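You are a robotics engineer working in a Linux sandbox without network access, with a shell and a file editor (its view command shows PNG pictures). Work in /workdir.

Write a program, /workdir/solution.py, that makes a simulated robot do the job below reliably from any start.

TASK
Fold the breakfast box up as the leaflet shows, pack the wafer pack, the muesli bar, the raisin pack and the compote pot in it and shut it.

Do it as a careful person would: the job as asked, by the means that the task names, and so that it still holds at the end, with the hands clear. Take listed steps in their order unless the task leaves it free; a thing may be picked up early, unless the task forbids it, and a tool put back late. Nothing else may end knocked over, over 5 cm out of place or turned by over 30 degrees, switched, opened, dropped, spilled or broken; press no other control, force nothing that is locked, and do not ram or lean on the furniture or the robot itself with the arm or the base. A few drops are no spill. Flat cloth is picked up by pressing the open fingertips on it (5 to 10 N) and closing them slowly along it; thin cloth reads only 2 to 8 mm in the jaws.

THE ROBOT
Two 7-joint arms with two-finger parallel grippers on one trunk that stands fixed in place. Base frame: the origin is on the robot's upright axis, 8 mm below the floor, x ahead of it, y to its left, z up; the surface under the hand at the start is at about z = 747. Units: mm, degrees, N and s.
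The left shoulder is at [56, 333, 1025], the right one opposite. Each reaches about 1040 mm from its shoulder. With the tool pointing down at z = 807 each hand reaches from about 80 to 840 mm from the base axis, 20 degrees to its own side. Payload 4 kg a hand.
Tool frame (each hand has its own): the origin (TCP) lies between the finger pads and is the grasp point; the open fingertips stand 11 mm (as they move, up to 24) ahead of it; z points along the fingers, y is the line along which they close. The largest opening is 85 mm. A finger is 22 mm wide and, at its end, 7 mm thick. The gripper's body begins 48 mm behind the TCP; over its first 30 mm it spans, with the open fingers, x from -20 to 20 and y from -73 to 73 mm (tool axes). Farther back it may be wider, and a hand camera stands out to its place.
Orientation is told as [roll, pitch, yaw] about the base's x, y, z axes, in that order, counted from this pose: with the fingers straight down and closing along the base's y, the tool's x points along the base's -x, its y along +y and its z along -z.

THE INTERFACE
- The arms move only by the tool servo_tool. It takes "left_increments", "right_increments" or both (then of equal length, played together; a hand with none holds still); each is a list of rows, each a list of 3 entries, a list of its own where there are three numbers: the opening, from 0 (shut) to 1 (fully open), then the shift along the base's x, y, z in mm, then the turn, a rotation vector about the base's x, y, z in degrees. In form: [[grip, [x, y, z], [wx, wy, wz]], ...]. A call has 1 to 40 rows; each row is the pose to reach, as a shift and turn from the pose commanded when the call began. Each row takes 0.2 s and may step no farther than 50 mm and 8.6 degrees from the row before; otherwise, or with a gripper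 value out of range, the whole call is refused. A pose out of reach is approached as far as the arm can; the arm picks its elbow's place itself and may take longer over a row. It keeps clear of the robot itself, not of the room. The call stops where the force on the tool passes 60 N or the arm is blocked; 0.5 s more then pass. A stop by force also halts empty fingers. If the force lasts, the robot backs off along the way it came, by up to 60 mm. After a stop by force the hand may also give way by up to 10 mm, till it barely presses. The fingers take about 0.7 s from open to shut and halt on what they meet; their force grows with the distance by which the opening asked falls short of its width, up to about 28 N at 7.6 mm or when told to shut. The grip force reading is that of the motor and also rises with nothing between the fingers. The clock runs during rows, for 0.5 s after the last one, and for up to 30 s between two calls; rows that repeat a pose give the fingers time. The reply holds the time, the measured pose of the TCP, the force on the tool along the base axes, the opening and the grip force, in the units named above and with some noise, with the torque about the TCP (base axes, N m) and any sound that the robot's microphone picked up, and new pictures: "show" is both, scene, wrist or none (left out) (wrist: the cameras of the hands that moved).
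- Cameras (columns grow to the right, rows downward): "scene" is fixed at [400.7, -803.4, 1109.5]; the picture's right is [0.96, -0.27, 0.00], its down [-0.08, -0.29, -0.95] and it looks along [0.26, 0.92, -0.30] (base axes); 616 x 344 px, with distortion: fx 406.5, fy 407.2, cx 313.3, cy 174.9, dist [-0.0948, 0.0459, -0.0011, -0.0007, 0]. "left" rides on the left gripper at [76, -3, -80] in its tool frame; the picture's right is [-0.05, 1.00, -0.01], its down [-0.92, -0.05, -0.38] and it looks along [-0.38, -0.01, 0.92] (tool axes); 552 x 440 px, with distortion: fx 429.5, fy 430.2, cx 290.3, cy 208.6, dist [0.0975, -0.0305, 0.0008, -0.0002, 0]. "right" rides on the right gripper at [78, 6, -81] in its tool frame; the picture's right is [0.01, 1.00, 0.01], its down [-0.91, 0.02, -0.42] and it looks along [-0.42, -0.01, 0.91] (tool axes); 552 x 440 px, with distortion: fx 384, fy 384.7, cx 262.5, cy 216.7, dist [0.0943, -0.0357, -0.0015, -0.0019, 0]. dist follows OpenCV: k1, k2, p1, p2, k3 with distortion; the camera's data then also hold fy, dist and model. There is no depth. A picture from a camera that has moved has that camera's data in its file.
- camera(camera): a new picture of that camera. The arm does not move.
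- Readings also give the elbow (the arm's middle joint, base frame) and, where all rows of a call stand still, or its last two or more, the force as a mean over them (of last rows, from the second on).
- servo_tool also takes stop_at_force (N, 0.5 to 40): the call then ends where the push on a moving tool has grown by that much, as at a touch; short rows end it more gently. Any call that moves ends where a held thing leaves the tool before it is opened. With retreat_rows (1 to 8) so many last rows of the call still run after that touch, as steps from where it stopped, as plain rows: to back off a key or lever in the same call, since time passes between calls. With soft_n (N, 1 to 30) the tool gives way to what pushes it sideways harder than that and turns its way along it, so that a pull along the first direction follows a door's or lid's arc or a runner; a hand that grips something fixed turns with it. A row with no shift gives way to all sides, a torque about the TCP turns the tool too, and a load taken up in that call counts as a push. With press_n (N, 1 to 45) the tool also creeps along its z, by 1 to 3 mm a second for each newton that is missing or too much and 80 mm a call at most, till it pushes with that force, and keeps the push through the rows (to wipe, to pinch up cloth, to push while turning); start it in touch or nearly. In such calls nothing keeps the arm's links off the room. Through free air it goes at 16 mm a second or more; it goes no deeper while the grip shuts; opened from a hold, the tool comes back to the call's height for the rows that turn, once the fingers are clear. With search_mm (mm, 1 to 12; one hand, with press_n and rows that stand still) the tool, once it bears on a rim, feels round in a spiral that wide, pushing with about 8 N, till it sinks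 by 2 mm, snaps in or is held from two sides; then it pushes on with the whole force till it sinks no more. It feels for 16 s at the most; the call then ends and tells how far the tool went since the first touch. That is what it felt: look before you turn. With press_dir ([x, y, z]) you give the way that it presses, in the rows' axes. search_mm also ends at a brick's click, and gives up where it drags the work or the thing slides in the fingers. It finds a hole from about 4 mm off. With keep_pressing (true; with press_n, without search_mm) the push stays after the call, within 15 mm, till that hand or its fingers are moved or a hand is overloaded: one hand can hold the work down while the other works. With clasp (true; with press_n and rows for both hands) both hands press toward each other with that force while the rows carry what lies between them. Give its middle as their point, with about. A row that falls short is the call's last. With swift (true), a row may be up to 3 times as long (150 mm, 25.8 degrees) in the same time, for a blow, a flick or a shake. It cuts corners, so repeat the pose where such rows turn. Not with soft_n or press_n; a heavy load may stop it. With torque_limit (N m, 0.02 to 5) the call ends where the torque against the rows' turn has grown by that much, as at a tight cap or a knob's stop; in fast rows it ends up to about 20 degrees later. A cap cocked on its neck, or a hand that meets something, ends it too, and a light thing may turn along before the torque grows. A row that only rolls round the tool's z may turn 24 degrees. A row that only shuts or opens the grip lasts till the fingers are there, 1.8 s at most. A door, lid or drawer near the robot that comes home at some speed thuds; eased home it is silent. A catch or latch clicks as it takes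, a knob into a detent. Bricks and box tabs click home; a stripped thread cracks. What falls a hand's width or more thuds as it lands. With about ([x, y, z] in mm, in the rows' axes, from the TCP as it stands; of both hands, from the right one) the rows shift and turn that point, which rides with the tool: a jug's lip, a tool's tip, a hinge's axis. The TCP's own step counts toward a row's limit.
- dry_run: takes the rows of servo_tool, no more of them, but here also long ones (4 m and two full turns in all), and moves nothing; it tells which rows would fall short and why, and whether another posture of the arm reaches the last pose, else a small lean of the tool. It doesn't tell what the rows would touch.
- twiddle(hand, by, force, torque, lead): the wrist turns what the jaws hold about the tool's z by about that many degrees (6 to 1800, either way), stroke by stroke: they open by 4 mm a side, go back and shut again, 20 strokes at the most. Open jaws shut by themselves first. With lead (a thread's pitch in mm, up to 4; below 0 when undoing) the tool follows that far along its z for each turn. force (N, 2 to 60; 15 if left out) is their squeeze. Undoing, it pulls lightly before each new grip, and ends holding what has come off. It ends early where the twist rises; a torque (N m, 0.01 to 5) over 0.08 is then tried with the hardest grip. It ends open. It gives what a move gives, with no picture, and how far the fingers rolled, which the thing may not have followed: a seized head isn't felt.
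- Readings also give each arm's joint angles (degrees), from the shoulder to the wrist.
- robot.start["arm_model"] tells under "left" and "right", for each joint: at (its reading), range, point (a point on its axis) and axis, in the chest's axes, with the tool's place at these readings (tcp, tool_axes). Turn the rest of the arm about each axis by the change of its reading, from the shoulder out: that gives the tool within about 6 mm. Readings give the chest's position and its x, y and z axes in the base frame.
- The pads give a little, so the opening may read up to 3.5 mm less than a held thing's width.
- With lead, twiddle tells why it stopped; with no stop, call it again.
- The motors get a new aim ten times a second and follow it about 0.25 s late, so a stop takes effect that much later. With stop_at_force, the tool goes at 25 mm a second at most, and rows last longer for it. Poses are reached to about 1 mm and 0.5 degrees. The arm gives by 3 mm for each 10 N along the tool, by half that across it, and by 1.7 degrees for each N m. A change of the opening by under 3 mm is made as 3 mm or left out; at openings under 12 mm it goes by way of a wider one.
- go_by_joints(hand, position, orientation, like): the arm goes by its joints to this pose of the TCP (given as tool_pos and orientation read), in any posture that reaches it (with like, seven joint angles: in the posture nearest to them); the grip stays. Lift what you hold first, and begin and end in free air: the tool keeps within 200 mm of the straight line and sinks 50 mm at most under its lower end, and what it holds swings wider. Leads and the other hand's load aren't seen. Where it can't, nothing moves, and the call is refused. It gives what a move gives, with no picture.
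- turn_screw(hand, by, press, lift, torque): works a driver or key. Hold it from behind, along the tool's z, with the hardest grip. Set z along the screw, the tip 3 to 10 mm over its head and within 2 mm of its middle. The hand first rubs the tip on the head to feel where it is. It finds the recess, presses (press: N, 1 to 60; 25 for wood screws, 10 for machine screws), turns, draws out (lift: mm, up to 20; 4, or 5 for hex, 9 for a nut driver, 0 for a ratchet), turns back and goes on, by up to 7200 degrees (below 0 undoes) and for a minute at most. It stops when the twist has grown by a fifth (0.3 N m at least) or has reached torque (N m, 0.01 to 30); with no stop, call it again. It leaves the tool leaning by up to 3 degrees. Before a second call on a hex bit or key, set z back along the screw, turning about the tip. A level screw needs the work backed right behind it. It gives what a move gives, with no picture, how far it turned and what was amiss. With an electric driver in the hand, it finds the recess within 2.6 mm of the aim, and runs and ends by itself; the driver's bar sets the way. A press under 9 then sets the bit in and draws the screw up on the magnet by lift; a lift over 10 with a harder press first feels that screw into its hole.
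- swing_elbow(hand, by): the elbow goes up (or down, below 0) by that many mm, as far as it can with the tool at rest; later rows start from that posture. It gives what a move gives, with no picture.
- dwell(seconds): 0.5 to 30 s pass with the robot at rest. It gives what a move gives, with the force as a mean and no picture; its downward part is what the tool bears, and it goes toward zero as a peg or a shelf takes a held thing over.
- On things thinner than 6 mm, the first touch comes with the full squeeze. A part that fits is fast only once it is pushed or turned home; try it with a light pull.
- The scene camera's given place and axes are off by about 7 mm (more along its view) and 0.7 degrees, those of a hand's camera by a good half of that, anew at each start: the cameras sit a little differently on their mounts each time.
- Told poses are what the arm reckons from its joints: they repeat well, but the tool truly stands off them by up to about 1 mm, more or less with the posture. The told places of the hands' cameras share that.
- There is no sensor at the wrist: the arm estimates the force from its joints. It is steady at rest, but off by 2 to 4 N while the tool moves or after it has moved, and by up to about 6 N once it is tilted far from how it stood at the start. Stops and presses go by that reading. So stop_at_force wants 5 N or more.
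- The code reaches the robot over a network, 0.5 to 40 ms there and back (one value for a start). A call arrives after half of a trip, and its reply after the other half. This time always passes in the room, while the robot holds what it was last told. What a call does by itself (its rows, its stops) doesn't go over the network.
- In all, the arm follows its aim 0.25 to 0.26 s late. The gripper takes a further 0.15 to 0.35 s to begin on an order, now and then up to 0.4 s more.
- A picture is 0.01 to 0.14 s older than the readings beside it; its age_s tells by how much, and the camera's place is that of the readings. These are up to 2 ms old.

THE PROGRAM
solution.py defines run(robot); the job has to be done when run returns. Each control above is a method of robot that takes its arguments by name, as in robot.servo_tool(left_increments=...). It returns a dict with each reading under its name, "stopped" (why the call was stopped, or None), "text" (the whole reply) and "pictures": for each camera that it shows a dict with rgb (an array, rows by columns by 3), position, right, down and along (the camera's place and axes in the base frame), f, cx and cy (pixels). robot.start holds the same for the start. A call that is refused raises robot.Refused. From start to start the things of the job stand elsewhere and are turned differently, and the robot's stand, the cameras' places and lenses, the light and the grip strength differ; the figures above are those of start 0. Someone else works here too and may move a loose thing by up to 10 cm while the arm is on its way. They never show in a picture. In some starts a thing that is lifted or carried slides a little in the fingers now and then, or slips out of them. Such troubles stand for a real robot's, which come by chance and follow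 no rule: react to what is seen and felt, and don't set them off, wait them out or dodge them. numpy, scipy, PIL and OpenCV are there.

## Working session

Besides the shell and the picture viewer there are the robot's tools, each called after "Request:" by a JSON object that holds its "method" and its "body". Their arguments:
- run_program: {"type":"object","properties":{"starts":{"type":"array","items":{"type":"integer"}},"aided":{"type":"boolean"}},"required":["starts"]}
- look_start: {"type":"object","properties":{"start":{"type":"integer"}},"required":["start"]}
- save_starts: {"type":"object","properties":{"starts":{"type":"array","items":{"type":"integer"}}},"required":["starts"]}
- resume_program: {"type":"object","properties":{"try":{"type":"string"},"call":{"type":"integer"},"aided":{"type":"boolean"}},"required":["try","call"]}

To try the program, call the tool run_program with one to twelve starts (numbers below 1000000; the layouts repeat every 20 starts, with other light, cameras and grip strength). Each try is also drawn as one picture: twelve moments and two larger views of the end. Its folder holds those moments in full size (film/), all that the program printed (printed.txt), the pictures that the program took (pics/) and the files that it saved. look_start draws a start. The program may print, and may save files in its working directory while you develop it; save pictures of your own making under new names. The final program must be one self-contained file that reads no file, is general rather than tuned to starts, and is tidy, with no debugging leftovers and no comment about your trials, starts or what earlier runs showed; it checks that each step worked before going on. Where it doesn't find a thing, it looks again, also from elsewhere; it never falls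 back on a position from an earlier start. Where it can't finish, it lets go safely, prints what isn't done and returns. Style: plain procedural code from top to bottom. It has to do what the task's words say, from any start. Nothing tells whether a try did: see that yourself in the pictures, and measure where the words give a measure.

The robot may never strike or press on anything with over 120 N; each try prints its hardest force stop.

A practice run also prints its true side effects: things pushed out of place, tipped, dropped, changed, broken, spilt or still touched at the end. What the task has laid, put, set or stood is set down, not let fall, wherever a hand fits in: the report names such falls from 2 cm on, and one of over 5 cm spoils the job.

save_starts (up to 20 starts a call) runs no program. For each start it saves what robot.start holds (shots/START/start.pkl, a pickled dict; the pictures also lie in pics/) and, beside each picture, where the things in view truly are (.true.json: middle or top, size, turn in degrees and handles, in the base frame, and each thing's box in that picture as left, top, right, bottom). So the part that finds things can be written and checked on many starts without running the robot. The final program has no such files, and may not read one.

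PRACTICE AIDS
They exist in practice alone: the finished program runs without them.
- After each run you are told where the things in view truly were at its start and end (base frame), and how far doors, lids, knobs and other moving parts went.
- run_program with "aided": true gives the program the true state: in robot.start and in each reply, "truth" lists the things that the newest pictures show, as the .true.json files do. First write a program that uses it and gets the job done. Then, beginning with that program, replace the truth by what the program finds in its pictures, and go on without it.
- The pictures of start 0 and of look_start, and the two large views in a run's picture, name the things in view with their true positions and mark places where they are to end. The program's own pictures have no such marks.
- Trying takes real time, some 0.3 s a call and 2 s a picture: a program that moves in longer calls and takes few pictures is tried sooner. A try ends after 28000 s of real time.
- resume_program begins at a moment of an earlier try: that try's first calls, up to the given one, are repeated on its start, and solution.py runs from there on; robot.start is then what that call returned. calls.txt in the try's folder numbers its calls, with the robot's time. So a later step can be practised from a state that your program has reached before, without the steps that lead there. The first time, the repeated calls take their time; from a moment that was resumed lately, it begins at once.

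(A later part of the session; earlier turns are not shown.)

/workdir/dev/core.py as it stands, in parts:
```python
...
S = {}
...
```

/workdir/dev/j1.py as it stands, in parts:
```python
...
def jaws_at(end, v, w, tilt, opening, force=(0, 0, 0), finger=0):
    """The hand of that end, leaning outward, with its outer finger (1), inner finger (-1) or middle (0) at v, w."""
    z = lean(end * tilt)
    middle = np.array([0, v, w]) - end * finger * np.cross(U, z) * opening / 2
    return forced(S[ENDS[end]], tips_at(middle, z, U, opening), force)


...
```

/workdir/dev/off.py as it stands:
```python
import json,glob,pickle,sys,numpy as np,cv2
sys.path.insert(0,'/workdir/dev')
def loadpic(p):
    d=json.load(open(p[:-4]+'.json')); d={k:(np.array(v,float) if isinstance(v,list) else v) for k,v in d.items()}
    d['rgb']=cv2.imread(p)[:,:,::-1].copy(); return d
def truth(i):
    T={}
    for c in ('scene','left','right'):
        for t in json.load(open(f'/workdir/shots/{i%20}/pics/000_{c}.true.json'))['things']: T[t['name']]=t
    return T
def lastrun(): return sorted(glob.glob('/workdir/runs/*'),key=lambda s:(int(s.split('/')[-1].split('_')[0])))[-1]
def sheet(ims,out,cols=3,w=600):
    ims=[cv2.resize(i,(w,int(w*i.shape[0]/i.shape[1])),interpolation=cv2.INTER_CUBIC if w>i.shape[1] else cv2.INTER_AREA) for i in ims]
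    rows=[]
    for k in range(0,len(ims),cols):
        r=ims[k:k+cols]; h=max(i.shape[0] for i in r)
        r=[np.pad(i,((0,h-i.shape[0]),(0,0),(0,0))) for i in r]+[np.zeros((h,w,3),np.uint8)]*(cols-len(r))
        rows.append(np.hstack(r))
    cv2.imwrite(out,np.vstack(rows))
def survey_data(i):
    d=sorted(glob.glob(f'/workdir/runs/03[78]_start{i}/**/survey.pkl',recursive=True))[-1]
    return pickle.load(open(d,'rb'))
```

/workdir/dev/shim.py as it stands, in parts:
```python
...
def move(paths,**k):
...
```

Request:
{"method": "run_program", "body": {"starts": [11,16,15], "aided": true}}

```text
start 11: the program ran to its end; ended at 551 s after 382 calls; force stops 0; side effects: bb box is still touched; picture: runs/049_start11/film.png
truly, at the start (base frame, mm): breakfast box middle [405.0, -5.0, 742.0], turned 174.0 degrees; wafer pack middle [370.0, 458.0, 752.0], turned -25.0 degrees; breakfast box inside top [405.0, -6.0, 743.0], turned 174.0 degrees; muesli bar middle [555.0, 366.0, 750.0], turned 61.0 degrees; raisin pack middle [431.0, -482.0, 750.0], turned 74.0 degrees; compote pot middle [517.0, -421.0, 753.0], turned 38.0 degrees; breakfast box left lid wing middle [494.0, -239.0, 742.0], turned to 0.0 degrees (shut 90.0, open 0.0); breakfast box left back ear middle [516.0, -129.0, 742.0], turned to 0.0 degrees (shut 90.0, open 0.0); breakfast box inner wall middle [422.0, 167.0, 742.0], turned to -0.0 degrees (shut 90.0, open 0.0); breakfast box wall top middle [419.0, 138.0, 742.0], turned to -0.0 degrees (shut 90.0, open 0.0); breakfast box left front ear middle [539.0, 95.0, 742.0], turned to -0.0 degrees (shut 90.0, open 0.0); breakfast box front wall middle [416.0, 108.0, 742.0], turned to -0.0 degrees (shut 90.0, open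 0.0); breakfast box lid middle [383.0, -225.0, 742.0], turned to 0.0 degrees (shut 90.0, open 0.0); breakfast box back wall middle [394.0, -117.0, 742.0], turned to -0.0 degrees (shut 90.0, open 0.0); breakfast box left side middle [527.0, -17.0, 742.0], turned to 0.0 degrees (shut 90.0, open 0.0); breakfast box lid flap middle [372.0, -328.0, 742.0], turned to 0.0 degrees (shut 90.0, open 0.0)
truly, at the end (base frame, mm): breakfast box middle [435.0, 90.0, 742.0], turned 180.0 degrees; wafer pack middle [371.0, 487.0, 752.0], turned 0.0 degrees; breakfast box inside top [435.0, 88.0, 743.0], turned 180.0 degrees; muesli bar middle [706.0, 286.0, 750.0], turned 0.0 degrees; raisin pack middle [431.0, -482.0, 750.0], turned 74.0 degrees; breakfast box back wall middle [435.0, -23.0, 742.0], turned to 0.0 degrees (shut 90.0, open 0.0); breakfast box right back ear middle [365.0, 4.0, 771.0], turned to 84.1 degrees (shut 90.0, open 0.0); breakfast box left back ear middle [505.0, 4.0, 771.0], turned to 84.2 degrees (shut 90.0, open 0.0); breakfast box right side middle [336.0, 90.0, 768.0], turned to 84.0 degrees (shut 90.0, open 0.0); breakfast box left side middle [534.0, 90.0, 768.0], turned to 84.9 degrees (shut 90.0, open 0.0); breakfast box left front ear middle [505.0, 176.0, 771.0], turned to 83.7 degrees (shut 90.0, open 0.0); breakfast box right front ear middle [365.0, 177.0, 771.0], turned to 82.0 degrees (shut 90.0, open 0.0); breakfast box front wall middle [436.0, 201.0, 753.0], turned to 24.5 degrees (shut 90.0, open 0.0); breakfast box lid middle [435.0, -131.0, 742.0], turned to -0.0 degrees (shut 90.0, open 0.0); breakfast box wall top middle [436.0, 228.0, 765.0], turned to 0.6 degrees (shut 90.0, open 0.0); breakfast box right lid wing middle [323.0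, -135.0, 742.0], turned to 0.1 degrees (shut 90.0, open 0.0)
truly, parts that move: breakfast box left lid wing turns from 90 (shut) to 0 (open) degrees: 0 at the start, 0 to 0 on the way, 0 at the end; breakfast box left back ear turns from 90 (shut) to 0 (open) degrees: 0 at the start, -32.8 to 148.4 on the way, 84.2 at the end; breakfast box inner wall turns from 90 (shut) to 0 (open) degrees: -0 at the start, -0 to 10.7 on the way, 0.7 at the end; breakfast box wall top turns from 90 (shut) to 0 (open) degrees: -0 at the start, -0.1 to 11.9 on the way, 0.6 at the end; breakfast box left front ear turns from 90 (shut) to 0 (open) degrees: -0 at the start, -32.8 to 147.6 on the way, 83.7 at the end; breakfast box front wall turns from 90 (shut) to 0 (open) degrees: -0 at the start, -0 to 57.4 on the way, 24.5 at the end; breakfast box lid turns from 90 (shut) to 0 (open) degrees: 0 at the start, -0.1 to 0 on the way, -0 at the end; breakfast box back wall turns from 90 (shut) to 0 (open) degrees: -0 at the start, -0 to 0.1 on the way, 0 at the end

start 16: the program ran to its end; ended at 575 s after 379 calls; force stops 0; side effects: bb box is still touched; picture: runs/049_start16/film.png
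truly, at the start (base frame, mm): breakfast box middle [491.0, -156.0, 737.0], turned 28.0 degrees; wafer pack middle [521.0, 221.0, 747.0], turned 79.0 degrees; breakfast box inside top [490.0, -155.0, 739.0], turned 28.0 degrees; muesli bar middle [444.0, 237.0, 745.0], turned 83.0 degrees; raisin pack middle [497.0, -434.0, 746.0], turned -145.0 degrees; compote pot middle [344.0, -370.0, 748.0], turned 0.0 degrees; breakfast box right lid wing middle [487.0, 95.0, 737.0], turned to 0.0 degrees (shut 90.0, open 0.0); breakfast box right back ear middle [548.0, 0.0, 737.0], turned to 0.0 degrees (shut 90.0, open 0.0); breakfast box left front ear middle [434.0, -313.0, 737.0], turned to -0.0 degrees (shut 90.0, open 0.0); breakfast box lid middle [388.0, 40.0, 737.0], turned to -0.0 degrees (shut 90.0, open 0.0); breakfast box front wall middle [543.0, -257.0, 737.0], turned to -0.0 degrees (shut 90.0, open 0.0); breakfast box wall top middle [557.0, -283.0, 737.0], turned to -0.0 degrees (shut 90.0, open 0.0); breakfast box left side middle [382.0, -213.0, 737.0], turned to 0.0 degrees (shut 90.0, open 0.0); breakfast box inner wall middle [571.0, -309.0, 737.0], turned to -0.0 degrees (shut 90.0, open 0.0); breakfast box lid flap middle [341.0, 132.0, 737.0], turned to 0.0 degrees (shut 90.0, open 0.0); breakfast box back wall middle [438.0, -56.0, 737.0], turned to -0.0 degrees (shut 90.0, open 0.0)
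truly, at the end (base frame, mm): breakfast box middle [474.0, -103.0, 737.0], turned 2.0 degrees; breakfast box inside top [474.0, -102.0, 739.0], turned 2.0 degrees; muesli bar middle [441.0, 448.0, 745.0], turned 0.0 degrees; raisin pack middle [498.0, -486.0, 746.0], turned -180.0 degrees; compote pot middle [344.0, -370.0, 748.0], turned 0.0 degrees; breakfast box back wall middle [470.0, 10.0, 737.0], turned to 0.0 degrees (shut 90.0, open 0.0); breakfast box left back ear middle [404.0, -20.0, 763.0], turned to 84.6 degrees (shut 90.0, open 0.0); breakfast box right back ear middle [538.0, -14.0, 763.0], turned to 82.4 degrees (shut 90.0, open 0.0); breakfast box wall top middle [477.0, -187.0, 791.0], turned to 76.5 degrees (shut 90.0, open 0.0); breakfast box inner wall middle [477.0, -179.0, 766.0], turned to 93.2 degrees (shut 90.0, open 0.0); breakfast box front wall middle [477.0, -190.0, 764.0], turned to 88.9 degrees (shut 90.0, open 0.0); breakfast box left side middle [378.0, -107.0, 764.0], turned to 90.3 degrees (shut 90.0, open 0.0); breakfast box right side middle [570.0, -100.0, 764.0], turned to 90.3 degrees (shut 90.0, open 0.0); breakfast box right front ear middle [544.0, -184.0, 763.0], turned to 89.6 degrees (shut 90.0, open 0.0); breakfast box left front ear middle [410.0, -189.0, 763.0], turned to 89.6 degrees (shut 90.0, open 0.0); breakfast box lid middle [466.0, 118.0, 737.0], turned to -0.0 degrees (shut 90.0, open 0.0)
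truly, parts that move: breakfast box right lid wing turns from 90 (shut) to 0 (open) degrees: 0 at the start, 0 to 0 on the way, 0 at the end; breakfast box right back ear turns from 90 (shut) to 0 (open) degrees: 0 at the start, -31 to 145.3 on the way, 82.4 at the end; breakfast box left front ear turns from 90 (shut) to 0 (open) degrees: -0 at the start, -34.5 to 147.7 on the way, 89.6 at the end; breakfast box lid turns from 90 (shut) to 0 (open) degrees: -0 at the start, -0 to -0 on the way, -0 at the end; breakfast box front wall turns from 90 (shut) to 0 (open) degrees: -0 at the start, -0 to 91 on the way, 88.9 at the end; breakfast box wall top turns from 90 (shut) to 0 (open) degrees: -0 at the start, -0.2 to 112 on the way, 76.5 at the end; breakfast box left side turns from 90 (shut) to 0 (open) degrees: 0 at the start, 0 to 148.5 on the way, 90.3 at the end; breakfast box inner wall turns from 90 (shut) to 0 (open) degrees: -0 at the start, -1 to 94 on the way, 93.2 at the end

start 15: the program ran to its end; ended at 712 s after 491 calls; force stops 0; side effects: bb box is still touched; picture: runs/049_start15/film.png
truly, at the start (base frame, mm): breakfast box middle [673.0, 116.0, 732.0], turned 130.0 degrees; wafer pack middle [554.0, 357.0, 742.0], turned 101.0 degrees; breakfast box inside top [672.0, 115.0, 734.0], turned 130.0 degrees; muesli bar middle [666.0, 335.0, 741.0], turned -139.0 degrees; raisin pack middle [744.0, -443.0, 741.0], turned 76.0 degrees; compote pot middle [489.0, -300.0, 744.0], turned -87.0 degrees; breakfast box right back ear middle [508.0, 139.0, 732.0], turned to 0.0 degrees (shut 90.0, open 0.0); breakfast box right side middle [594.0, 211.0, 732.0], turned to 0.0 degrees (shut 90.0, open 0.0); breakfast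 box left lid wing middle [572.0, -114.0, 732.0], turned to 0.0 degrees (shut 90.0, open 0.0); breakfast box lid flap middle [423.0, -91.0, 732.0], turned to 0.0 degrees (shut 90.0, open 0.0); breakfast box right lid wing middle [428.0, 59.0, 732.0], turned to 0.0 degrees (shut 90.0, open 0.0); breakfast box lid middle [503.0, -25.0, 732.0], turned to 0.0 degrees (shut 90.0, open 0.0); breakfast box right front ear middle [681.0, 282.0, 732.0], turned to -0.0 degrees (shut 90.0, open 0.0); breakfast box back wall middle [586.0, 44.0, 732.0], turned to -0.0 degrees (shut 90.0, open 0.0); breakfast box left back ear middle [665.0, -51.0, 732.0], turned to 0.0 degrees (shut 90.0, open 0.0); breakfast box front wall middle [760.0, 188.0, 732.0], turned to -0.0 degrees (shut 90.0, open 0.0)
truly, at the end (base frame, mm): breakfast box middle [552.0, 97.0, 732.0], turned 180.0 degrees; wafer pack middle [560.0, 486.0, 742.0], turned 180.0 degrees; breakfast box inside top [552.0, 96.0, 734.0], turned 180.0 degrees; muesli bar middle [677.0, 486.0, 741.0], turned 180.0 degrees; compote pot middle [552.0, -446.0, 744.0], turned -87.0 degrees; breakfast box back wall middle [551.0, -16.0, 732.0], turned to 0.0 degrees (shut 90.0, open 0.0); breakfast box left back ear middle [618.0, 10.0, 759.0], turned to 83.0 degrees (shut 90.0, open 0.0); breakfast box right back ear middle [484.0, 11.0, 759.0], turned to 82.6 degrees (shut 90.0, open 0.0); breakfast box wall top middle [552.0, 181.0, 786.0], turned to 74.3 degrees (shut 90.0, open 0.0); breakfast box inner wall middle [552.0, 174.0, 762.0], turned to 96.9 degrees (shut 90.0, open 0.0); breakfast box front wall middle [552.0, 184.0, 759.0], turned to 89.1 degrees (shut 90.0, open 0.0); breakfast box left side middle [648.0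, 97.0, 759.0], turned to 90.1 degrees (shut 90.0, open 0.0); breakfast box right side middle [455.0, 98.0, 759.0], turned to 90.1 degrees (shut 90.0, open 0.0); breakfast box left front ear middle [619.0, 181.0, 759.0], turned to 89.6 degrees (shut 90.0, open 0.0); breakfast box right front ear middle [485.0, 181.0, 759.0], turned to 89.6 degrees (shut 90.0, open 0.0); breakfast box lid middle [550.0, -124.0, 732.0], turned to -0.0 degrees (shut 90.0, open 0.0)
truly, parts that move: breakfast box right back ear turns from 90 (shut) to 0 (open) degrees: 0 at the start, -30.3 to 146.5 on the way, 82.6 at the end; breakfast box right side turns from 90 (shut) to 0 (open) degrees: 0 at the start, 0 to 147.5 on the way, 90.1 at the end; breakfast box left lid wing turns from 90 (shut) to 0 (open) degrees: 0 at the start, 0 to 0 on the way, 0 at the end; breakfast box lid flap turns from 90 (shut) to 0 (open) degrees: 0 at the start, -0.1 to 0 on the way, 0 at the end; breakfast box right lid wing turns from 90 (shut) to 0 (open) degrees: 0 at the start, 0 to 0 on the way, 0 at the end; breakfast box lid turns from 90 (shut) to 0 (open) degrees: 0 at the start, 0 to 0 on the way, -0 at the end; breakfast box right front ear turns from 90 (shut) to 0 (open) degrees: -0 at the start, -30.3 to 144 on the way, 89.6 at the end; breakfast box back wall turns from 90 (shut) to 0 (open) degrees: -0 at the start, -0 to -0 on the way, 0 at the end
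```

```bash
cd /workdir && WD=190 ./G '^(XX|==|!!|a )' | grep -v feel_table
```

```text
# 049_start11
== survey c36 t=86
== make_room c241 t=334
== slide_blank c255 t=353
a crease:18<fold_sides_and_ears:2 c275 far side 85 true 85.0
a crease:18<fold_sides_and_ears:5 c301 near side 85 true 85.0
a fold_ear:19<fold_sides_and_ears:8 c318 far back ear 84 true 84.3
a fold_ear:19<fold_sides_and_ears:9 c326 near back ear 84 true 84.2
a fold_ear:19<fold_sides_and_ears:12 c347 near front ear 82 true 82.0
a fold_ear:19<fold_sides_and_ears:13 c355 far front ear 84 true 83.6
== fold_sides_and_ears c356 t=519
XX fold_front_wall RuntimeError('the box was lost from sight')
# 049_start15
!! survey:14 left hand out of reach, approached as far as the arm can: row 10 (row 10: joint 4 at its end (1 is at the shoulder); short by 6.0 mm and 7.0 degrees)
!! stand_back:1<survey:26 right hand out of reach, approached as far as the arm can: row 5 (row 5: joint 4 at its end (1 is at the shoulder); short by 9.0 mm and 0.0 degrees)
== survey c36 t=88
== make_room c307 t=420
== slide_blank c334 t=458
a crease:18<fold_sides_and_ears:2 c354 far side 85 true 84.8
a crease:18<fold_sides_and_ears:5 c391 near side 84 true 84.2
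a fold_ear:19<fold_sides_and_ears:8 c421 far back ear 83 true 83.1
a fold_ear:19<fold_sides_and_ears:9 c429 near back ear 83 true 82.6
a fold_ear:19<fold_sides_and_ears:12 c450 near front ear 82 true 81.8
a fold_ear:19<fold_sides_and_ears:13 c458 far front ear 84 true 83.8
== fold_sides_and_ears c459 t=641
a raise_front_wall:8<fold_front_wall:2 c474 front wall 25 true 24.6
XX fold_front_wall RuntimeError("the front wall's tabs didn't go into their slots")
# 049_start16
== survey c36 t=87
== make_room c217 t=309
== slide_blank c231 t=331
a crease:18<fold_sides_and_ears:2 c252 far side 85 true 85.0
a crease:18<fold_sides_and_ears:5 c278 near side 85 true 84.6
a fold_ear:19<fold_sides_and_ears:8 c300 far back ear 82 true 82.4
a fold_ear:19<fold_sides_and_ears:9 c308 near back ear 85 true 84.6
a fold_ear:19<fold_sides_and_ears:12 c330 near front ear 84 true 83.5
a fold_ear:19<fold_sides_and_ears:13 c338 far front ear 84 true 84.0
== fold_sides_and_ears c339 t=503
a raise_front_wall:8<fold_front_wall:2 c361 front wall 24 true 24.4
XX fold_front_wall RuntimeError("the front wall's tabs didn't go into their slots")
```

```bash
cd /workdir && WD=130 ./G '^(m roll|b look_at_box.*raise_front|!h roll)' 049_start16 | sed 's/<fold_front_wall:3//'; WD=130 ./G '^(m roll_front_wall:2[0-9]|b look_at_box.*raise_front)' 049_start15| sed 's/<fold_front_wall:3//'; WD=150 ./G '^b ' 049_start11 | tail -9; grep -n "def roll" -A32 dev/e*.py | tail -60 | cut -c1-220
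```

```text
# 049_start16
b look_at_box:7<raise_front_wall:8 c353 q=0.00 Rs=85 Ls=85 Fw=24 box[0.7, -1.7, -0.1] -0.4
b look_at_box:11<raise_front_wall:8 c353 q=0.00 box[0.5, 3.3, -0.1] -0.4
b look_at_box:7<raise_front_wall:8 c357 q=0.00 box[0.7, -1.7, -0.1] -0.4
b look_at_box:11<raise_front_wall:8 c357 q=0.00 box[0.7, -1.7, -0.1] -0.4
b look_at_box:7<raise_front_wall:8 c361 q=0.97 box[0.2, 1.2, -0.1] -0.3
m roll_front_wall:11 c362 t=534 r[0.2, 190.8, 95.1] F[-3, -1, 0] o50.5 g0
m roll_front_wall:12 c363 t=535 r[-0.2, 184.6, 36.4] F[-3, -2, 2] o50.5 g0
m roll_front_wall:13 c364 t=538 r[-0.3, 125.9, 30.9] F[-2, -1, 2] o6.8 g0
m roll_front_wall:14 c365 t=544 r[0.1, 138.0, 12.6] F[-2, -3, 5] o3.0 g17
m roll_front_wall:16 c367 t=550 r[0.3, 119.4, 39.3] F[-3, -1, 0] o85.1 g0
m roll_front_wall:17 c368 t=553 r[-0.4, 70.6, 87.1] F[-2, 3, 0] o85.1 g0
m roll_front_wall:18 c369 t=556 r[-0.8, 78.4, 70.7] F[-2, 4, 3] o46.4 g1
m roll_front_wall:19 c370 t=560 r[-1.8, 66.6, 39.1] F[-4, -1, 6] o43.7 g1
!h roll_front_wall:21 stopped in row 4 (right hand): the held thing left the tool; the commanded pose is now the
m roll_front_wall:21 c372 t=562 r[-0.9, 70.0, 27.4] F[-1, -2, 7] o37.2 g1
m roll_front_wall:21 c373 t=563 r[-0.8, 75.0, 21.7] F[-2, -2, 6] o27.4 g3
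m roll_front_wall:21 c374 t=566 r[0.5, 74.4, 6.1] F[-3, -1, 10] o28.9 g5
m roll_front_wall:22 c375 t=568 r[0.3, 79.8, 6.3] F[-5, -5, 4] o18.6 g19
m roll_front_wall:24 c376 t=570 r[0.1, 83.3, 7.3] F[-3, -1, 2] o30.0 g0
m roll_front_wall:25 c377 t=572 r[-0.4, 81.8, 69.5] F[-2, 0, 2] o0.0 g20
m roll_front_wall:26 c378 t=574 r[0.1, 81.8, 56.7] F[-1, -3, 24] o0.0 g16
m roll_front_wall:27 c379 t=575 r[-0.0, 81.7, 109.7] F[-2, 0, -1] o0.0 g21
# 049_start15
b look_at_box:7<raise_front_wall:8 c474 q=0.90 Rs=83 Ls=85 Fw=25 box[-1.5, 1.2, -0.3] 0.7
m roll_front_wall:21 c484 t=698 l[-2.5, 69.2, 28.1] F[0, 0, 7] o37.4 g7
m roll_front_wall:21 c485 t=700 l[-1.8, 74.6, 21.3] F[1, -1, 4] o27.4 g5
m roll_front_wall:21 c486 t=702 l[-1.1, 73.7, 5.7] F[2, 1, 8] o28.8 g4
m roll_front_wall:22 c487 t=705 l[-1.3, 78.8, 5.7] F[4, -4, 2] o19.1 g19
m roll_front_wall:24 c488 t=706 l[-1.5, 82.2, 8.8] F[1, 0, -1] o29.5 g0
m roll_front_wall:25 c489 t=708 l[-1.2, 81.0, 70.6] F[0, 1, 0] o0.0 g16
m roll_front_wall:26 c490 t=711 l[-1.4, 80.8, 56.9] F[1, -1, 23] o0.0 g16
m roll_front_wall:27 c491 t=712 l[-1.2, 80.8, 110.8] F[1, 0, -2] o0.0 g17
b look_at_box:7<fold_ear:19 c355 q=0.77 Lfe=84 box[-0.1, -1.0, 0.3] 0.2
b look_at_box:7<raise_front_wall:8 c370 q=0.00 Rs=84 Ls=85 Fw=24 box[-0.1, -1.0, 0.3] 0.2
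b look_at_box:11<raise_front_wall:8 c370 q=0.00 box[-0.1, -1.0, 0.3] 0.2
b look_at_box:7<raise_front_wall:8 c374 q=0.00 box[-0.1, -1.0, 0.3] 0.2
b look_at_box:11<raise_front_wall:8 c374 q=0.00 box[-0.2, 4.0, 0.3] 0.2
b look_at_box:7<raise_front_wall:8 c378 q=0.00 box[-0.1, -1.0, 0.3] 0.2
b look_at_box:11<raise_front_wall:8 c378 q=0.00 box[-0.1, -1.0, 0.3] 0.2
b look_at_box:7<raise_front_wall:8 c382 q=0.00 box[0.8, 0.6, 0.3] 0.1
b look_at_box:11<raise_front_wall:8 c382 q=0.00 box[0.8, 0.6, 0.3] 0.1
```

```bash
cd /workdir && grep -n "83.2" dev/e*.py | cut -c1-160; grep -l "o9\.[0-9]\|op 9\.\|9\.2" runs/0[23]*/log.txt 2>/dev/null | head -20; ls runs/030_start11
```

```text
dev/e2.py:25:    hinge=np.array([s*96.5,t*83.2,1.5])+a*30
dev/e3.py:28:        move({Fh:K(88.5,w,0,g,(0,0,-g/6)) if g else K(83.2,20,0,0,k=0)},step=4,hold=1); log(f'shut{g}',C)
dev/e4.py:4:    move({Fh:[K(88.5,4.5,0,18),K(83.2,4.5,0,0,k=0)]},step=3,hold=5); log('shut',C); note(S['last']['text'][-300:])
dev/e4.py:5:    move({Fh:K(83.2,9,0,0,k=0)},step=1,hold=2); log('drag',C)
dev/e4.py:6:    move({Fh:K(83.2,4,0,0,(0,0,-8),k=0)},step=2,hold=2); log('push',C)
dev/e4.py:7:    move({Fh:K(83.2,8,0,30,k=0)},hold=4); log('open',C)
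dev/e4.py:8:    move({Fh:K(83.2,80,0,30,k=0)}); log('up',C)
runs/020_start11/log.txt
runs/022_start11/log.txt
runs/023_start11/log.txt
runs/025_start11/log.txt
runs/026_start11/log.txt
runs/027_start11/log.txt
runs/028_start11/log.txt
runs/030_start11/log.txt
runs/031_start11/log.txt
runs/032_start11/log.txt
runs/033_start11/log.txt
runs/035_start11/log.txt
runs/036_start11/log.txt
runs/038_start13/log.txt
runs/039_start15/log.txt
calls.txt
data.pkl
film
film.png
log.txt
pics
printed.txt
solution.py
state_flaps.pkl
state_lidup.pkl
state_shift.pkl
```

```bash
cd /workdir && cat dev/e3.py | cut -c1-230 | head -70
```

```text
def wall1():
    Fh=S['front']
    for s in (1,-1):
        Q=lambda u,w,n=0:PU(Fh,E([s*u,55,w],-s*U,lean(10,90),U),[-s*n,0,0])
        move({Fh:[Q(120,95),Q(120,40),Q(97,40,4),Q(110,42),Q(110,95)]}); log('nudge',(Fh,'scene'))
        if s>0: move({Fh:P([0,110,100],lean(10,90))})
    raise_edge(Fh,[21,86.6,0],V,U,109.7,36,V,12,1.5,top=48,shut=False); assert S['ang']['Fw']>15
    move({Fh:[E([0,86.6+100*np.cos(a),100*np.sin(a)],-V,lean(0,0),V,36) for a in np.radians([54,64])]},step=15,hold=3); log('64',(Fh,'scene'))
    move({Fh:E([0,205,85],-V,lean(0,0),V,36)}); log('rest',(Fh,'scene'))
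def K(v,w,ln,g,f=(0,0,0),k=1):
    """k=1: outer finger's inner face at (v,w); 0: middle"""
    sg=1 if P([0,0,0])[1][:,1]@S['F'][:,1]>0 else -1
    return PU(S['front'],P([0,v,w],lean(ln,90),U,g,off=(0,k*sg*g/2)),f)
def wall2():
    Fh=S['front']; C=(Fh,'scene')
    move({Fh:[K(210,80,40,50),K(204,22,40,50)]})
    move({Fh:[K(170,24,40,50),K(128,31,40,50),K(128,31,40,28),K(128.5,30.5,40,6)]},step=15,hold=1); log('fork',C)
    move({Fh:[K(131,28,20,6,k=0),K(135,24,0,6,k=0),K(138,14,-40,6,(0,2,-6),k=0)]},step=15); S['robot'].dwell(seconds=3); log('bent',C)
    move({Fh:[K(140,26,15,6,k=0),K(146,28,25,45,k=0),K(150,10,45,85)]},step=15); log('rest',C)
def wall3():
    Fh=S['front']; C=(Fh,'scene')
    def A(a,ln,g): a=np.radians(a); return K(86.6+47*np.cos(a)+1.5*np.sin(a),1.5+47*np.sin(a),ln,g,(0,-5*np.sin(a),5*np.cos(a)))
    move({Fh:[A(10,45,85),A(30,52,85),A(50,60,85),A(70,66,85),A(88,66,85)]},step=12); log('raised',C)
    move({Fh:[A(89,68,g) for g in range(82,45,-4)]},hold=1); log('g46',C)
    move({Fh:[K(89,47,40,47,(0,-2,-3)),K(89,45,15,46,(0,0,-8))]},turn=5); log('lean15',C)
    move({Fh:[K(89,42,0,44,(0,0,-8))]},turn=5); log('lean0',C)
    for w,g in ((29,37),(22,26),(20,16),(20,0)):
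        move({Fh:K(88.5,w,0,g,(0,0,-g/6)) if g else K(83.2,20,0,0,k=0)},step=4,hold=1); log(f'shut{g}',C)
    S['last']=S['robot'].dwell(seconds=3); log('wait',C)
    move({Fh:K(88.5,27,0,30)},hold=6); log('open',C)
STAGES=[setup,sides,ears,wall1,wall2,wall3]
```

```bash
cd /workdir && head -14 dev/e4.py | cut -c1-200; for r in 021 022 023 024 025 026 027; do echo "# $r"; grep -E "^(shut|drag|push|open|deep|low|lean0|up|seat|wait|down)" runs/${r}_start11/log.txt | cut -c1-210 | head -9; done
```

```text
def wall4():
    Fh=S['front']; C=(Fh,'scene')
    move({Fh:[K(88.5,22,0,26,(0,0,-4)),K(88.5,14,0,26,(0,0,-4)),K(88.5,4.5,0,27,(0,0,-4))]},step=4,hold=1); log('low',C)
    move({Fh:[K(88.5,4.5,0,18),K(83.2,4.5,0,0,k=0)]},step=3,hold=5); log('shut',C); note(S['last']['text'][-300:])
    move({Fh:K(83.2,9,0,0,k=0)},step=1,hold=2); log('drag',C)
    move({Fh:K(83.2,4,0,0,(0,0,-8),k=0)},step=2,hold=2); log('push',C)
    move({Fh:K(83.2,8,0,30,k=0)},hold=4); log('open',C)
    move({Fh:K(83.2,80,0,30,k=0)}); log('up',C)
STAGES+=[wall4]
def crease(h,hinge,out,along,R,x,top,wait):
    C=(h,'scene'); hinge=np.array(hinge,float)
    raise_edge(h,hinge+along*21,out,along,R,36,x,15,3)
    r=R-10
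    def Q(a,f=6,r=r):
# 021
up t=137 l[-36.1, 166.3, 75.1] F[2.0, 1.1, 1.0] o0.0 STOP stopped in row 3 (left hand): the held thing left the tool;  Fw=39 Top=8 In=7 box[-0.4, -6.1, 2.5] 1 tilt1
open t=144 l[-0.8, 69.3, 57.3] F[3.0, -0.4, 0.1] o45.9 box[10.3, -136.7, 1.5] 1
down t=146 l[-0.7, 70.5, 31.7] F[1.6, 2.6, 2.7] o42.5 Fw=20 Top=2 In=2 box[10.4, -137.7, 1.5] 1
down t=148 l[-0.5, 71.8, 21.2] F[2.4, 2.5, 2.8] o38.1 Fw=15 box[10.4, -137.7, 1.5] 0
shut28 t=149 l[-0.7, 74.2, 23.8] F[1.1, 1.7, 0.9] o28.1 Top=-0 In=0 box[10.4, -137.7, 1.5] 0
shut20 t=150 l[0.4, 78.2, 24.7] F[1.9, -0.8, 0.5] o20.0 box[11.0, -133.6, 1.5] 0
shut13 t=152 l[-0.2, 81.6, 24.8] F[1.1, -1.2, 0.4] o13.3 box[11.0, -133.6, 1.5] 0
shut0 t=153 l[-0.2, 81.6, 25.1] F[1.1, -1.3, 0.3] o0.0 box[11.0, -133.6, 1.5] 0
open t=155 l[0.2, 83.3, 26.9] F[0.8, -1.2, 0.2] o30.0 box[11.0, -133.6, 1.5] 0
# 022
up t=141 l[0.3, 88.0, 102.3] F[1.2, 1.3, 4.0] o0.0 Rfe=86 Lfe=86 Fw=80 Top=10 In=9 box[-0.3, -7.1, 1.5] 1
open t=147 l[0.3, 65.1, 62.5] F[1.2, -3.0, 11.7] o47.7 Rfe=128 Lfe=128 Top=55 box[-0.3, -7.1, 1.5] 1
down t=149 l[1.2, 69.3, 35.3] F[4.1, 1.0, 6.2] o48.5 Rs=79 Ls=79 Rfe=103 Lfe=102 Fw=82 Top=73 In=7 box[-0.4, -6.1, 1.5] 1
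down t=150 l[1.7, 69.4, 29.8] F[1.2, -0.5, 15.4] o48.8 Rfe=100 Lfe=99 Fw=79 In=12 box[-0.4, -6.1, 1.5] 1
shut28 t=152 l[1.7, 71.0, 31.0] F[1.0, -2.0, 11.1] o47.4 Rs=81 Ls=81 Rfe=101 Top=74 box[-0.4, -6.1, 1.5] 1
shut20 t=154 l[1.4, 74.5, 32.8] F[0.4, -3.7, 10.3] o45.5 Rfe=100 Top=76 box[-0.4, -6.1, 1.5] 1
shut13 t=155 l[1.7, 76.5, 34.2] F[1.2, -4.1, 13.0] o44.4 Rs=82 Fw=78 Top=77 box[-0.4, -6.1, 1.5] 1
shut0 t=161 l[1.3, 78.4, 33.7] F[1.1, -2.2, 11.7] o44.4 Ls=83 Rfe=99 Lfe=98 Fw=76 Top=80 box[-0.4, -6.1, 1.5] 1
open t=163 l[1.4, 79.3, 33.4] F[0.4, -3.6, 11.3] o44.4 Rfe=98 Lfe=96 box[-0.4, -6.1, 1.5] 1
# 023
lean0 t=164 l[1.4, 66.6, 50.7] F[3.2, -3.6, 12.0] o46.2 Rfe=104 Lfe=104 Fw=92 Top=5 In=76 box[0.1, -1.0, 1.5] 0
shut33 t=166 l[0.6, 72.8, 37.9] F[2.6, 0.7, 9.8] o40.0 Rfe=101 Lfe=101 box[0.1, -1.0, 1.5] 0
shut22 t=167 l[0.8, 74.6, 36.8] F[-2.5, -2.5, 17.8] o40.3 Rfe=98 Lfe=98 Fw=89 In=80 box[0.1, -1.0, 1.5] 0
shut14 t=168 l[0.9, 77.4, 36.4] F[-2.0, -4.9, 16.6] o40.0 Rfe=94 Lfe=93 Fw=86 In=83 box[0.1, -1.0, 1.5] 0
shut0 t=169 l[0.9, 79.4, 36.2] F[-3.3, -4.2, 15.0] o40.0 Rs=76 Ls=76 Rfe=91 Lfe=90 Fw=84 In=85 box[0.1, -1.0, 1.5] 0
open t=176 l[0.8, 81.3, 34.3] F[-1.9, -1.2, 13.8] o35.5 Rs=78 Ls=78 Rfe=90 Lfe=89 In=91 box[0.1, -1.0, 1.5] 0
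# 024
lean0 t=163 l[-1.1, 63.8, 46.9] F[4.5, -8.1, 4.0] o51.4 Rs=82 Ls=83 Rfe=98 Lfe=105 Fw=87 Top=0 box[0.1, -1.0, 1.5] 0
shut33 t=164 l[-0.8, 64.7, 46.3] F[-0.7, -7.9, 21.7] o51.4 Rfe=96 Lfe=104 Top=2 box[0.1, -1.0, 1.5] 0
shut22 t=166 l[-0.7, 70.1, 34.1] F[2.0, -11.0, 8.4] o48.8 Rs=87 Ls=87 Rfe=89 Lfe=89 Fw=82 Top=5 In=114 box[0.1, -1.0, 1.5] 0
shut14 t=167 l[-0.7, 70.3, 33.8] F[2.6, -17.0, 7.2] o48.8 box[0.1, -1.0, 1.5] 0
shut0 t=168 l[-0.4, 71.1, 33.8] F[1.7, -18.2, 5.2] o48.8 box[0.0, 0.0, 1.5] 0
open t=169 l[-0.3, 71.4, 33.4] F[1.0, -17.1, 6.6] o48.8 In=116 box[0.0, 0.0, 1.5] 0
# 025
lean0 t=173 l[-1.2, 69.4, 43.1] F[0.9, -1.5, 4.2] o40.3 Fw=88 Top=9 In=110 box[0.1, -1.0, 1.5] 0
shut33 t=176 l[-0.9, 70.9, 34.4] F[-0.0, -4.3, 5.5] o33.7 Fw=90 Top=12 In=119 box[-0.9, -1.1, 1.5] 0
shut22 t=177 l[-0.8, 73.7, 32.3] F[-1.7, -6.6, 13.5] o28.1 Rs=85 Ls=85 Top=19 In=121 box[-0.9, -1.1, 1.5] 0
shut14 t=178 l[-0.4, 75.5, 31.3] F[-2.1, -10.0, 11.8] o24.1 Top=26 box[-1.0, -0.1, 1.5] 0
shut0 t=179 l[-0.4, 77.7, 30.8] F[-1.4, -10.6, 8.6] o19.2 Rs=86 Ls=86 Top=32 In=124 box[-1.0, -0.1, 1.5] 0
open t=181 l[0.7, 78.0, 27.0] F[1.0, -9.4, 1.4] o18.9 Top=34 box[-1.0, -0.1, 1.5] 0
# 026
shut t=184 l[0.6, 81.9, 24.3] F[2.6, -1.5, 6.4] o10.7 Top=53 box[-1.0, -0.1, 1.5] 0
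wait t=190 l[0.6, 82.8, 23.5] F[2.7, -0.7, 4.1] o9.2 Rs=88 Ls=88 Top=59 In=121 box[-1.0, -0.1, 1.5] 0
wait t=196 l[0.5, 82.9, 23.5] F[2.6, -0.4, 3.9] o9.2 box[-1.0, -0.1, 1.5] 0
open t=197 l[0.6, 74.5, 26.6] F[0.7, -0.0, -0.2] o28.9 Fw=88 Top=43 In=104 box[-1.0, -0.1, 1.5] 0
low t=198 l[0.2, 74.2, 15.8] F[1.2, -3.3, 2.3] o28.5 Top=46 In=108 box[-1.0, -0.1, 1.5] 0
shut t=201 l[0.5, 82.8, 12.7] F[1.1, -3.3, 1.8] o9.2 Fw=90 Top=58 In=121 box[-1.0, -0.1, 1.5] 0
open t=202 l[-0.1, 74.5, 26.5] F[-0.6, -1.8, -2.7] o28.9 Fw=88 Top=42 In=105 box[-1.0, -0.1, 1.5] 0
low t=203 l[0.9, 74.1, 16.3] F[0.8, -3.1, 0.6] o28.5 Top=46 In=108 box[-1.0, -0.1, 1.5] 0
shut t=206 l[-0.0, 82.9, 12.4] F[-1.9, -4.0, -1.2] o9.2 Fw=90 Top=58 In=121 box[-1.0, -0.1, 1.5] 0
# 027
lean0 t=173 l[-1.3, 66.7, 39.7] F[0.8, -1.2, 6.2] o43.3 Rs=91 Ls=91 Rfe=92 Lfe=92 Top=97 In=16 box[0.1, -1.0, 1.5] 0
shut37 t=175 l[-0.5, 68.8, 28.4] F[2.3, -3.6, 5.4] o37.7 Rfe=91 Lfe=91 In=33 box[0.1, -1.0, 1.5] 0
shut26 t=176 l[0.0, 74.1, 22.3] F[1.3, -3.2, 5.4] o26.6 In=52 box[0.1, -1.0, 1.5] 0
shut16 t=177 l[0.1, 76.7, 20.2] F[1.3, -6.8, 2.4] o21.1 Rfe=90 Lfe=90 In=63 box[0.1, -1.0, 1.5] 0
shut0 t=178 l[0.1, 77.0, 20.3] F[1.5, -10.2, 1.0] o20.7 Top=94 In=67 box[0.1, -1.0, 1.5] 0
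wait t=182 l[-0.2, 77.6, 20.5] F[1.3, -9.2, 0.9] o20.4 Top=92 In=70 box[0.1, -1.0, 1.5] 0
open t=183 l[-0.0, 72.8, 27.2] F[1.6, -1.7, 1.3] o30.7 Rs=89 Ls=89 Top=89 In=53 box[0.1, -1.0, 1.5] 0
```

```bash
cd /workdir && for r in 027 028 029; do echo "# $r"; grep -E "^(fork|bent|rest|raised|g46|lean15|shut |drag|push|open|deep|low|up|seat|down)" runs/${r}_start11/log.txt | cut -c1-170 | head -9; done; python3 - <<'EOF'
import sys; sys.path.insert(0,'/workdir/dev')
from lab2 import *
T=truth(11)
for n in ['breakfast box','breakfast box inner wall','breakfast box wall top','breakfast box inside']: print(T[n])
EOF
cat > dev/x1.py <<'EOF'
STEPS=[roll_front_wall]
EOF
./M -r 049_start16 fold_sides_and_ears -t 049_start16 361 -e x1 -w roll
```

```text
# 027
fork t=151 l[-0.2, 125.7, 31.7] F[0.4, 0.2, 0.9] o6.3 Fw=39 Top=3 In=3 box[0.1, -1.0, 1.5] 0
bent t=156 l[0.3, 136.8, 13.8] F[1.8, -3.4, 3.7] o3.3 Fw=10 Top=107 In=12 box[0.1, -1.0, 1.5] 0
rest t=162 l[-0.1, 118.7, 39.7] F[1.0, 0.3, 0.8] o85.1 Fw=21 Top=48 In=1 box[0.1, -1.0, 1.5] 0
raised t=166 l[-0.4, 71.1, 88.0] F[-0.8, 6.5, 2.4] o85.1 Rs=83 Ls=83 Rfe=90 Lfe=90 Fw=87 Top=50 box[0.1, -1.0, 1.5] 0
g46 t=169 l[-1.1, 77.5, 70.3] F[-2.2, 3.5, 4.3] o45.9 Rfe=94 Lfe=94 Fw=90 box[0.1, -1.0, 1.5] 0
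lean15 t=172 l[-1.6, 66.5, 47.8] F[2.1, -0.2, 3.5] o45.9 Rs=89 Ls=89 Fw=88 Top=87 In=7 box[0.1, -1.0, 1.5] 0
open t=183 l[-0.0, 72.8, 27.2] F[1.6, -1.7, 1.3] o30.7 Rs=89 Ls=89 Top=89 In=53 box[0.1, -1.0, 1.5] 0
# 028
low t=187 l[-0.9, 74.0, 2.3] F[1.2, -3.9, 1.1] o27.8 Top=96 In=64 box[0.1, -1.0, 1.5] 0
shut t=190 l[-0.8, 82.9, 3.6] F[-1.0, -3.4, 1.2] o9.2 Fw=90 Top=72 In=108 box[0.1, -1.0, 1.5] 0
drag t=192 l[-0.9, 82.9, 3.6] F[2.2, -5.2, -8.9] o9.2 box[0.0, 0.0, 1.5] 0
push t=193 l[-0.9, 82.9, 3.5] F[-0.6, -3.7, 7.0] o9.2 box[0.0, 0.0, 1.5] 0
open t=195 l[0.2, 83.1, 7.3] F[1.2, -1.0, -1.0] o30.3 Top=80 In=99 box[0.0, 0.0, 1.5] 0
up t=196 l[0.3, 82.7, 79.5] F[1.5, -2.1, -0.3] o30.3 heard: click, click box[0.0, 0.0, 1.5] 0
# 029
seat t=201 l[0.4, 81.2, 55.4] F[3.3, -2.3, 17.6] o0.0 Top=87 In=92 box[0.0, 0.0, 1.5] 0
seated t=202 l[-0.5, 82.1, 109.8] F[0.9, -2.4, -2.2] o0.0 box[0.0, 0.0, 1.5] 0
up t=301 r[-13.2, -53.6, 264.8] F[0.3, -0.7, -1.4] o0.0 box[0.0, 0.0, 1.5] 0
{'name': 'breakfast box', 'centre': [405.0, -5.0, 742.0], 'size': [193.0, 173.0, 3.0], 'yaw': 174.0, 'tilt': 0, 'foot_top_z': [740.0, 743.0], 'box': [417, -7, 569, 109]}
{'name': 'breakfast box inner wall', 'centre': [422.0, 167.0, 742.0], 'handles': [[424.0, 185.0, 742.0]], 'moves': 'turns', 'axis': [0.99, -0.1, 0.0], 'pivot': [420.0, 141.0, 742.0], 'now': -0.0, 'shut_open': [90.0, 0.0]}
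{'name': 'breakfast box wall top', 'centre': [419.0, 138.0, 742.0], 'moves': 'turns', 'axis': [0.99, -0.1, 0.0], 'pivot': [419.0, 134.0, 742.0], 'now': -0.0, 'shut_open': [90.0, 0.0]}
{'name': 'breakfast box inside', 'top': [405.0, -6.0, 743.0], 'size': [166.0, 136.0], 'yaw': 174.0}
try 049_start16 call 361
```

Request:
{"method": "resume_program", "body": {"try": "049_start16", "call": 361, "aided": true}}

```text
start 16: the program ran to its end; ended at 575 s after 50 calls; force stops 0; side effects: bb box is still touched; picture: runs/050_start16/film.png
truly, at the start (base frame, mm): breakfast box middle [491.0, -156.0, 737.0], turned 28.0 degrees; wafer pack middle [521.0, 221.0, 747.0], turned 79.0 degrees; breakfast box inside top [490.0, -155.0, 739.0], turned 28.0 degrees; muesli bar middle [444.0, 237.0, 745.0], turned 83.0 degrees; raisin pack middle [497.0, -434.0, 746.0], turned -145.0 degrees; compote pot middle [344.0, -370.0, 748.0], turned 0.0 degrees; breakfast box right lid wing middle [487.0, 95.0, 737.0], turned to 0.0 degrees (shut 90.0, open 0.0); breakfast box right back ear middle [548.0, 0.0, 737.0], turned to 0.0 degrees (shut 90.0, open 0.0); breakfast box left front ear middle [434.0, -313.0, 737.0], turned to -0.0 degrees (shut 90.0, open 0.0); breakfast box lid middle [388.0, 40.0, 737.0], turned to -0.0 degrees (shut 90.0, open 0.0); breakfast box front wall middle [543.0, -257.0, 737.0], turned to -0.0 degrees (shut 90.0, open 0.0); breakfast box wall top middle [557.0, -283.0, 737.0], turned to -0.0 degrees (shut 90.0, open 0.0); breakfast box left side middle [382.0, -213.0, 737.0], turned to 0.0 degrees (shut 90.0, open 0.0); breakfast box inner wall middle [571.0, -309.0, 737.0], turned to -0.0 degrees (shut 90.0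, open 0.0); breakfast box lid flap middle [341.0, 132.0, 737.0], turned to 0.0 degrees (shut 90.0, open 0.0); breakfast box back wall middle [438.0, -56.0, 737.0], turned to -0.0 degrees (shut 90.0, open 0.0)
truly, at the end (base frame, mm): breakfast box middle [473.0, -107.0, 737.0], turned 2.0 degrees; wafer pack middle [675.0, 347.0, 747.0], turned 0.0 degrees; breakfast box inside top [473.0, -106.0, 739.0], turned 2.0 degrees; muesli bar middle [441.0, 448.0, 745.0], turned 0.0 degrees; raisin pack middle [498.0, -486.0, 746.0], turned -180.0 degrees; compote pot middle [344.0, -370.0, 748.0], turned 0.0 degrees; breakfast box back wall middle [469.0, 6.0, 737.0], turned to 0.0 degrees (shut 90.0, open 0.0); breakfast box right back ear middle [538.0, -18.0, 764.0], turned to 82.1 degrees (shut 90.0, open 0.0); breakfast box left back ear middle [402.0, -24.0, 764.0], turned to 84.3 degrees (shut 90.0, open 0.0); breakfast box wall top middle [476.0, -191.0, 790.0], turned to 87.2 degrees (shut 90.0, open 0.0); breakfast box inner wall middle [476.0, -187.0, 764.0], turned to 92.1 degrees (shut 90.0, open 0.0); breakfast box front wall middle [476.0, -194.0, 764.0], turned to 89.5 degrees (shut 90.0, open 0.0); breakfast box right side middle [570.0, -104.0, 764.0], turned to 89.0 degrees (shut 90.0, open 0.0); breakfast box left side middle [376.0, -111.0, 764.0], turned to 89.0 degrees (shut 90.0, open 0.0); breakfast box right front ear middle [544.0, -188.0, 764.0], turned to 89.6 degrees (shut 90.0, open 0.0); breakfast box lid middle [465.0, 114.0, 737.0], turned to -0.0 degrees (shut 90.0, open 0.0)
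truly, parts that move: breakfast box right lid wing turns from 90 (shut) to 0 (open) degrees: 0 at the start, 0 to 0 on the way, 0 at the end; breakfast box right back ear turns from 90 (shut) to 0 (open) degrees: 0 at the start, -31 to 145.3 on the way, 82.1 at the end; breakfast box left front ear turns from 90 (shut) to 0 (open) degrees: -0 at the start, -34.5 to 147.7 on the way, 90.3 at the end; breakfast box lid turns from 90 (shut) to 0 (open) degrees: -0 at the start, -0 to -0 on the way, -0 at the end; breakfast box front wall turns from 90 (shut) to 0 (open) degrees: -0 at the start, -0 to 90 on the way, 89.5 at the end; breakfast box wall top turns from 90 (shut) to 0 (open) degrees: -0 at the start, -0.2 to 100.4 on the way, 87.2 at the end; breakfast box left side turns from 90 (shut) to 0 (open) degrees: 0 at the start, 0 to 148.5 on the way, 89 at the end; breakfast box inner wall turns from 90 (shut) to 0 (open) degrees: -0 at the start, -0 to 109 on the way, 92.1 at the end
```

```bash
cd /workdir && WD=170 ./G '.' | sed 's/m roll_front_wall//; s/box\[.*//'; ls runs/050_start16/pics | tail -40 | tr '\n' ' '
```

```text
# 050_start16
:11 c362 t=534 r[-0.2, 190.9, 95.5] F[-3, -2, 0] o50.5 g0 Rs=85 Ls=85 Rfe=84 Lfe=84 Rbe=82 Lbe=85 Fw=24 
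:12 c365 t=536 r[-0.1, 185.0, 39.1] F[-2, 0, 0] o50.5 g0 
:13 c368 t=538 r[-0.4, 126.5, 33.6] F[-4, 0, 1] o7.2 g0 Fw=39 Top=3 In=3 
:14 c371 t=543 r[0.6, 135.8, 18.3] F[-3, 0, 6] o3.4 g15 Fw=16 Top=100 In=12 
!! roll_front_wall:14 stopped in row 12 (right hand): the arm was blocked (hand on the other arm); the commanded pose is now the measured one
:16 c375 t=550 r[0.1, 120.5, 37.2] F[-3, -1, 2] o85.1 g0 Fw=20 Top=48 In=1 
:17 c378 t=552 r[-0.0, 72.0, 85.5] F[0, 2, 0] o85.1 g0 Rfe=88 Lfe=88 Fw=80 Top=56 
:18 c381 t=555 r[-0.6, 78.3, 68.0] F[-1, 1, -1] o46.7 g1 Fw=84 
:19 c384 t=559 r[-0.6, 66.9, 38.7] F[-1, 1, 8] o44.5 g1 Rs=90 Ls=90 Rfe=90 Fw=87 Top=93 In=26 
:21 c387 t=560 r[-0.6, 69.8, 25.6] F[-3, -1, 5] o37.2 g1 Top=97 In=41 
:21 c390 t=562 r[-0.5, 74.5, 19.5] F[-3, -3, 6] o27.0 g1 In=56 
:21 c393 t=564 r[-0.3, 73.6, 2.6] F[-3, -3, 6] o27.7 g3 Fw=89 In=63 
:22 c396 t=566 r[-0.0, 86.0, 2.9] F[-4, 0, 6] o9.1 g20 Rs=88 Ls=88 Top=71 In=109 
:24 c399 t=568 r[0.3, 84.2, 5.3] F[-4, -1, 1] o30.4 g0 Top=78 In=101 
:25 c402 t=570 r[0.0, 82.4, 67.1] F[-2, -1, 2] o0.0 g20 
:26 c405 t=572 r[0.3, 82.1, 55.6] F[-1, -1, 24] o0.0 g16 Top=86 In=93 
!! roll_front_wall:26 heard: click, click
:27 c408 t=574 r[0.1, 82.6, 106.8] F[-4, -1, 0] o0.0 g19 
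== roll_front_wall c411 t=575
427_scene.json 427_scene.png 428_right.json 428_right.png 430_scene.json 430_scene.png 431_right.json 431_right.png 433_scene.json 433_scene.png 434_right.json 434_right.png 436_scene.json 436_scene.png 437_right.json 437_right.png 439_scene.json 439_scene.png 440_right.json 440_right.png 442_scene.json 442_scene.png 443_right.json 443_right.png 445_scene.json 445_scene.png 446_right.json 446_right.png 448_scene.json 448_scene.png 449_right.json 449_right.png 451_scene.json 451_scene.png 452_right.json 452_right.png 454_scene.json 454_scene.png 455_right.json 455_right.png 
```

```bash
cd /workdir && cat > dev/x1.py <<'EOF'
def xp():
    hand=S['front']; S['cmd'][hand]=jaws_at(1, 83.2, 4.5, 0, 0)
    move({hand: jaws_at(1, 83.2, 4.5, 0, 0)},hold=5)
    move({hand: jaws_at(1, 83.2, 3, 0, 0, -8*W)},step=2,hold=3)
    move({hand: jaws_at(1, 83.2, 3, 6, 0, -8*W)},step=2,turn=2,hold=3)
    move({hand: jaws_at(1, 83.2, 3, 0, 0, -8*W)},step=2,turn=2,hold=3)
    move({hand: jaws_at(1, 83.2, 3, 0, 0, (0,10,-8))},step=2,hold=3)
STEPS=[xp]
EOF
./M -r 049_start15 fold_sides_and_ears -t 049_start15 487 -e x1 -w xp
```

```text
try 049_start15 call 487
```

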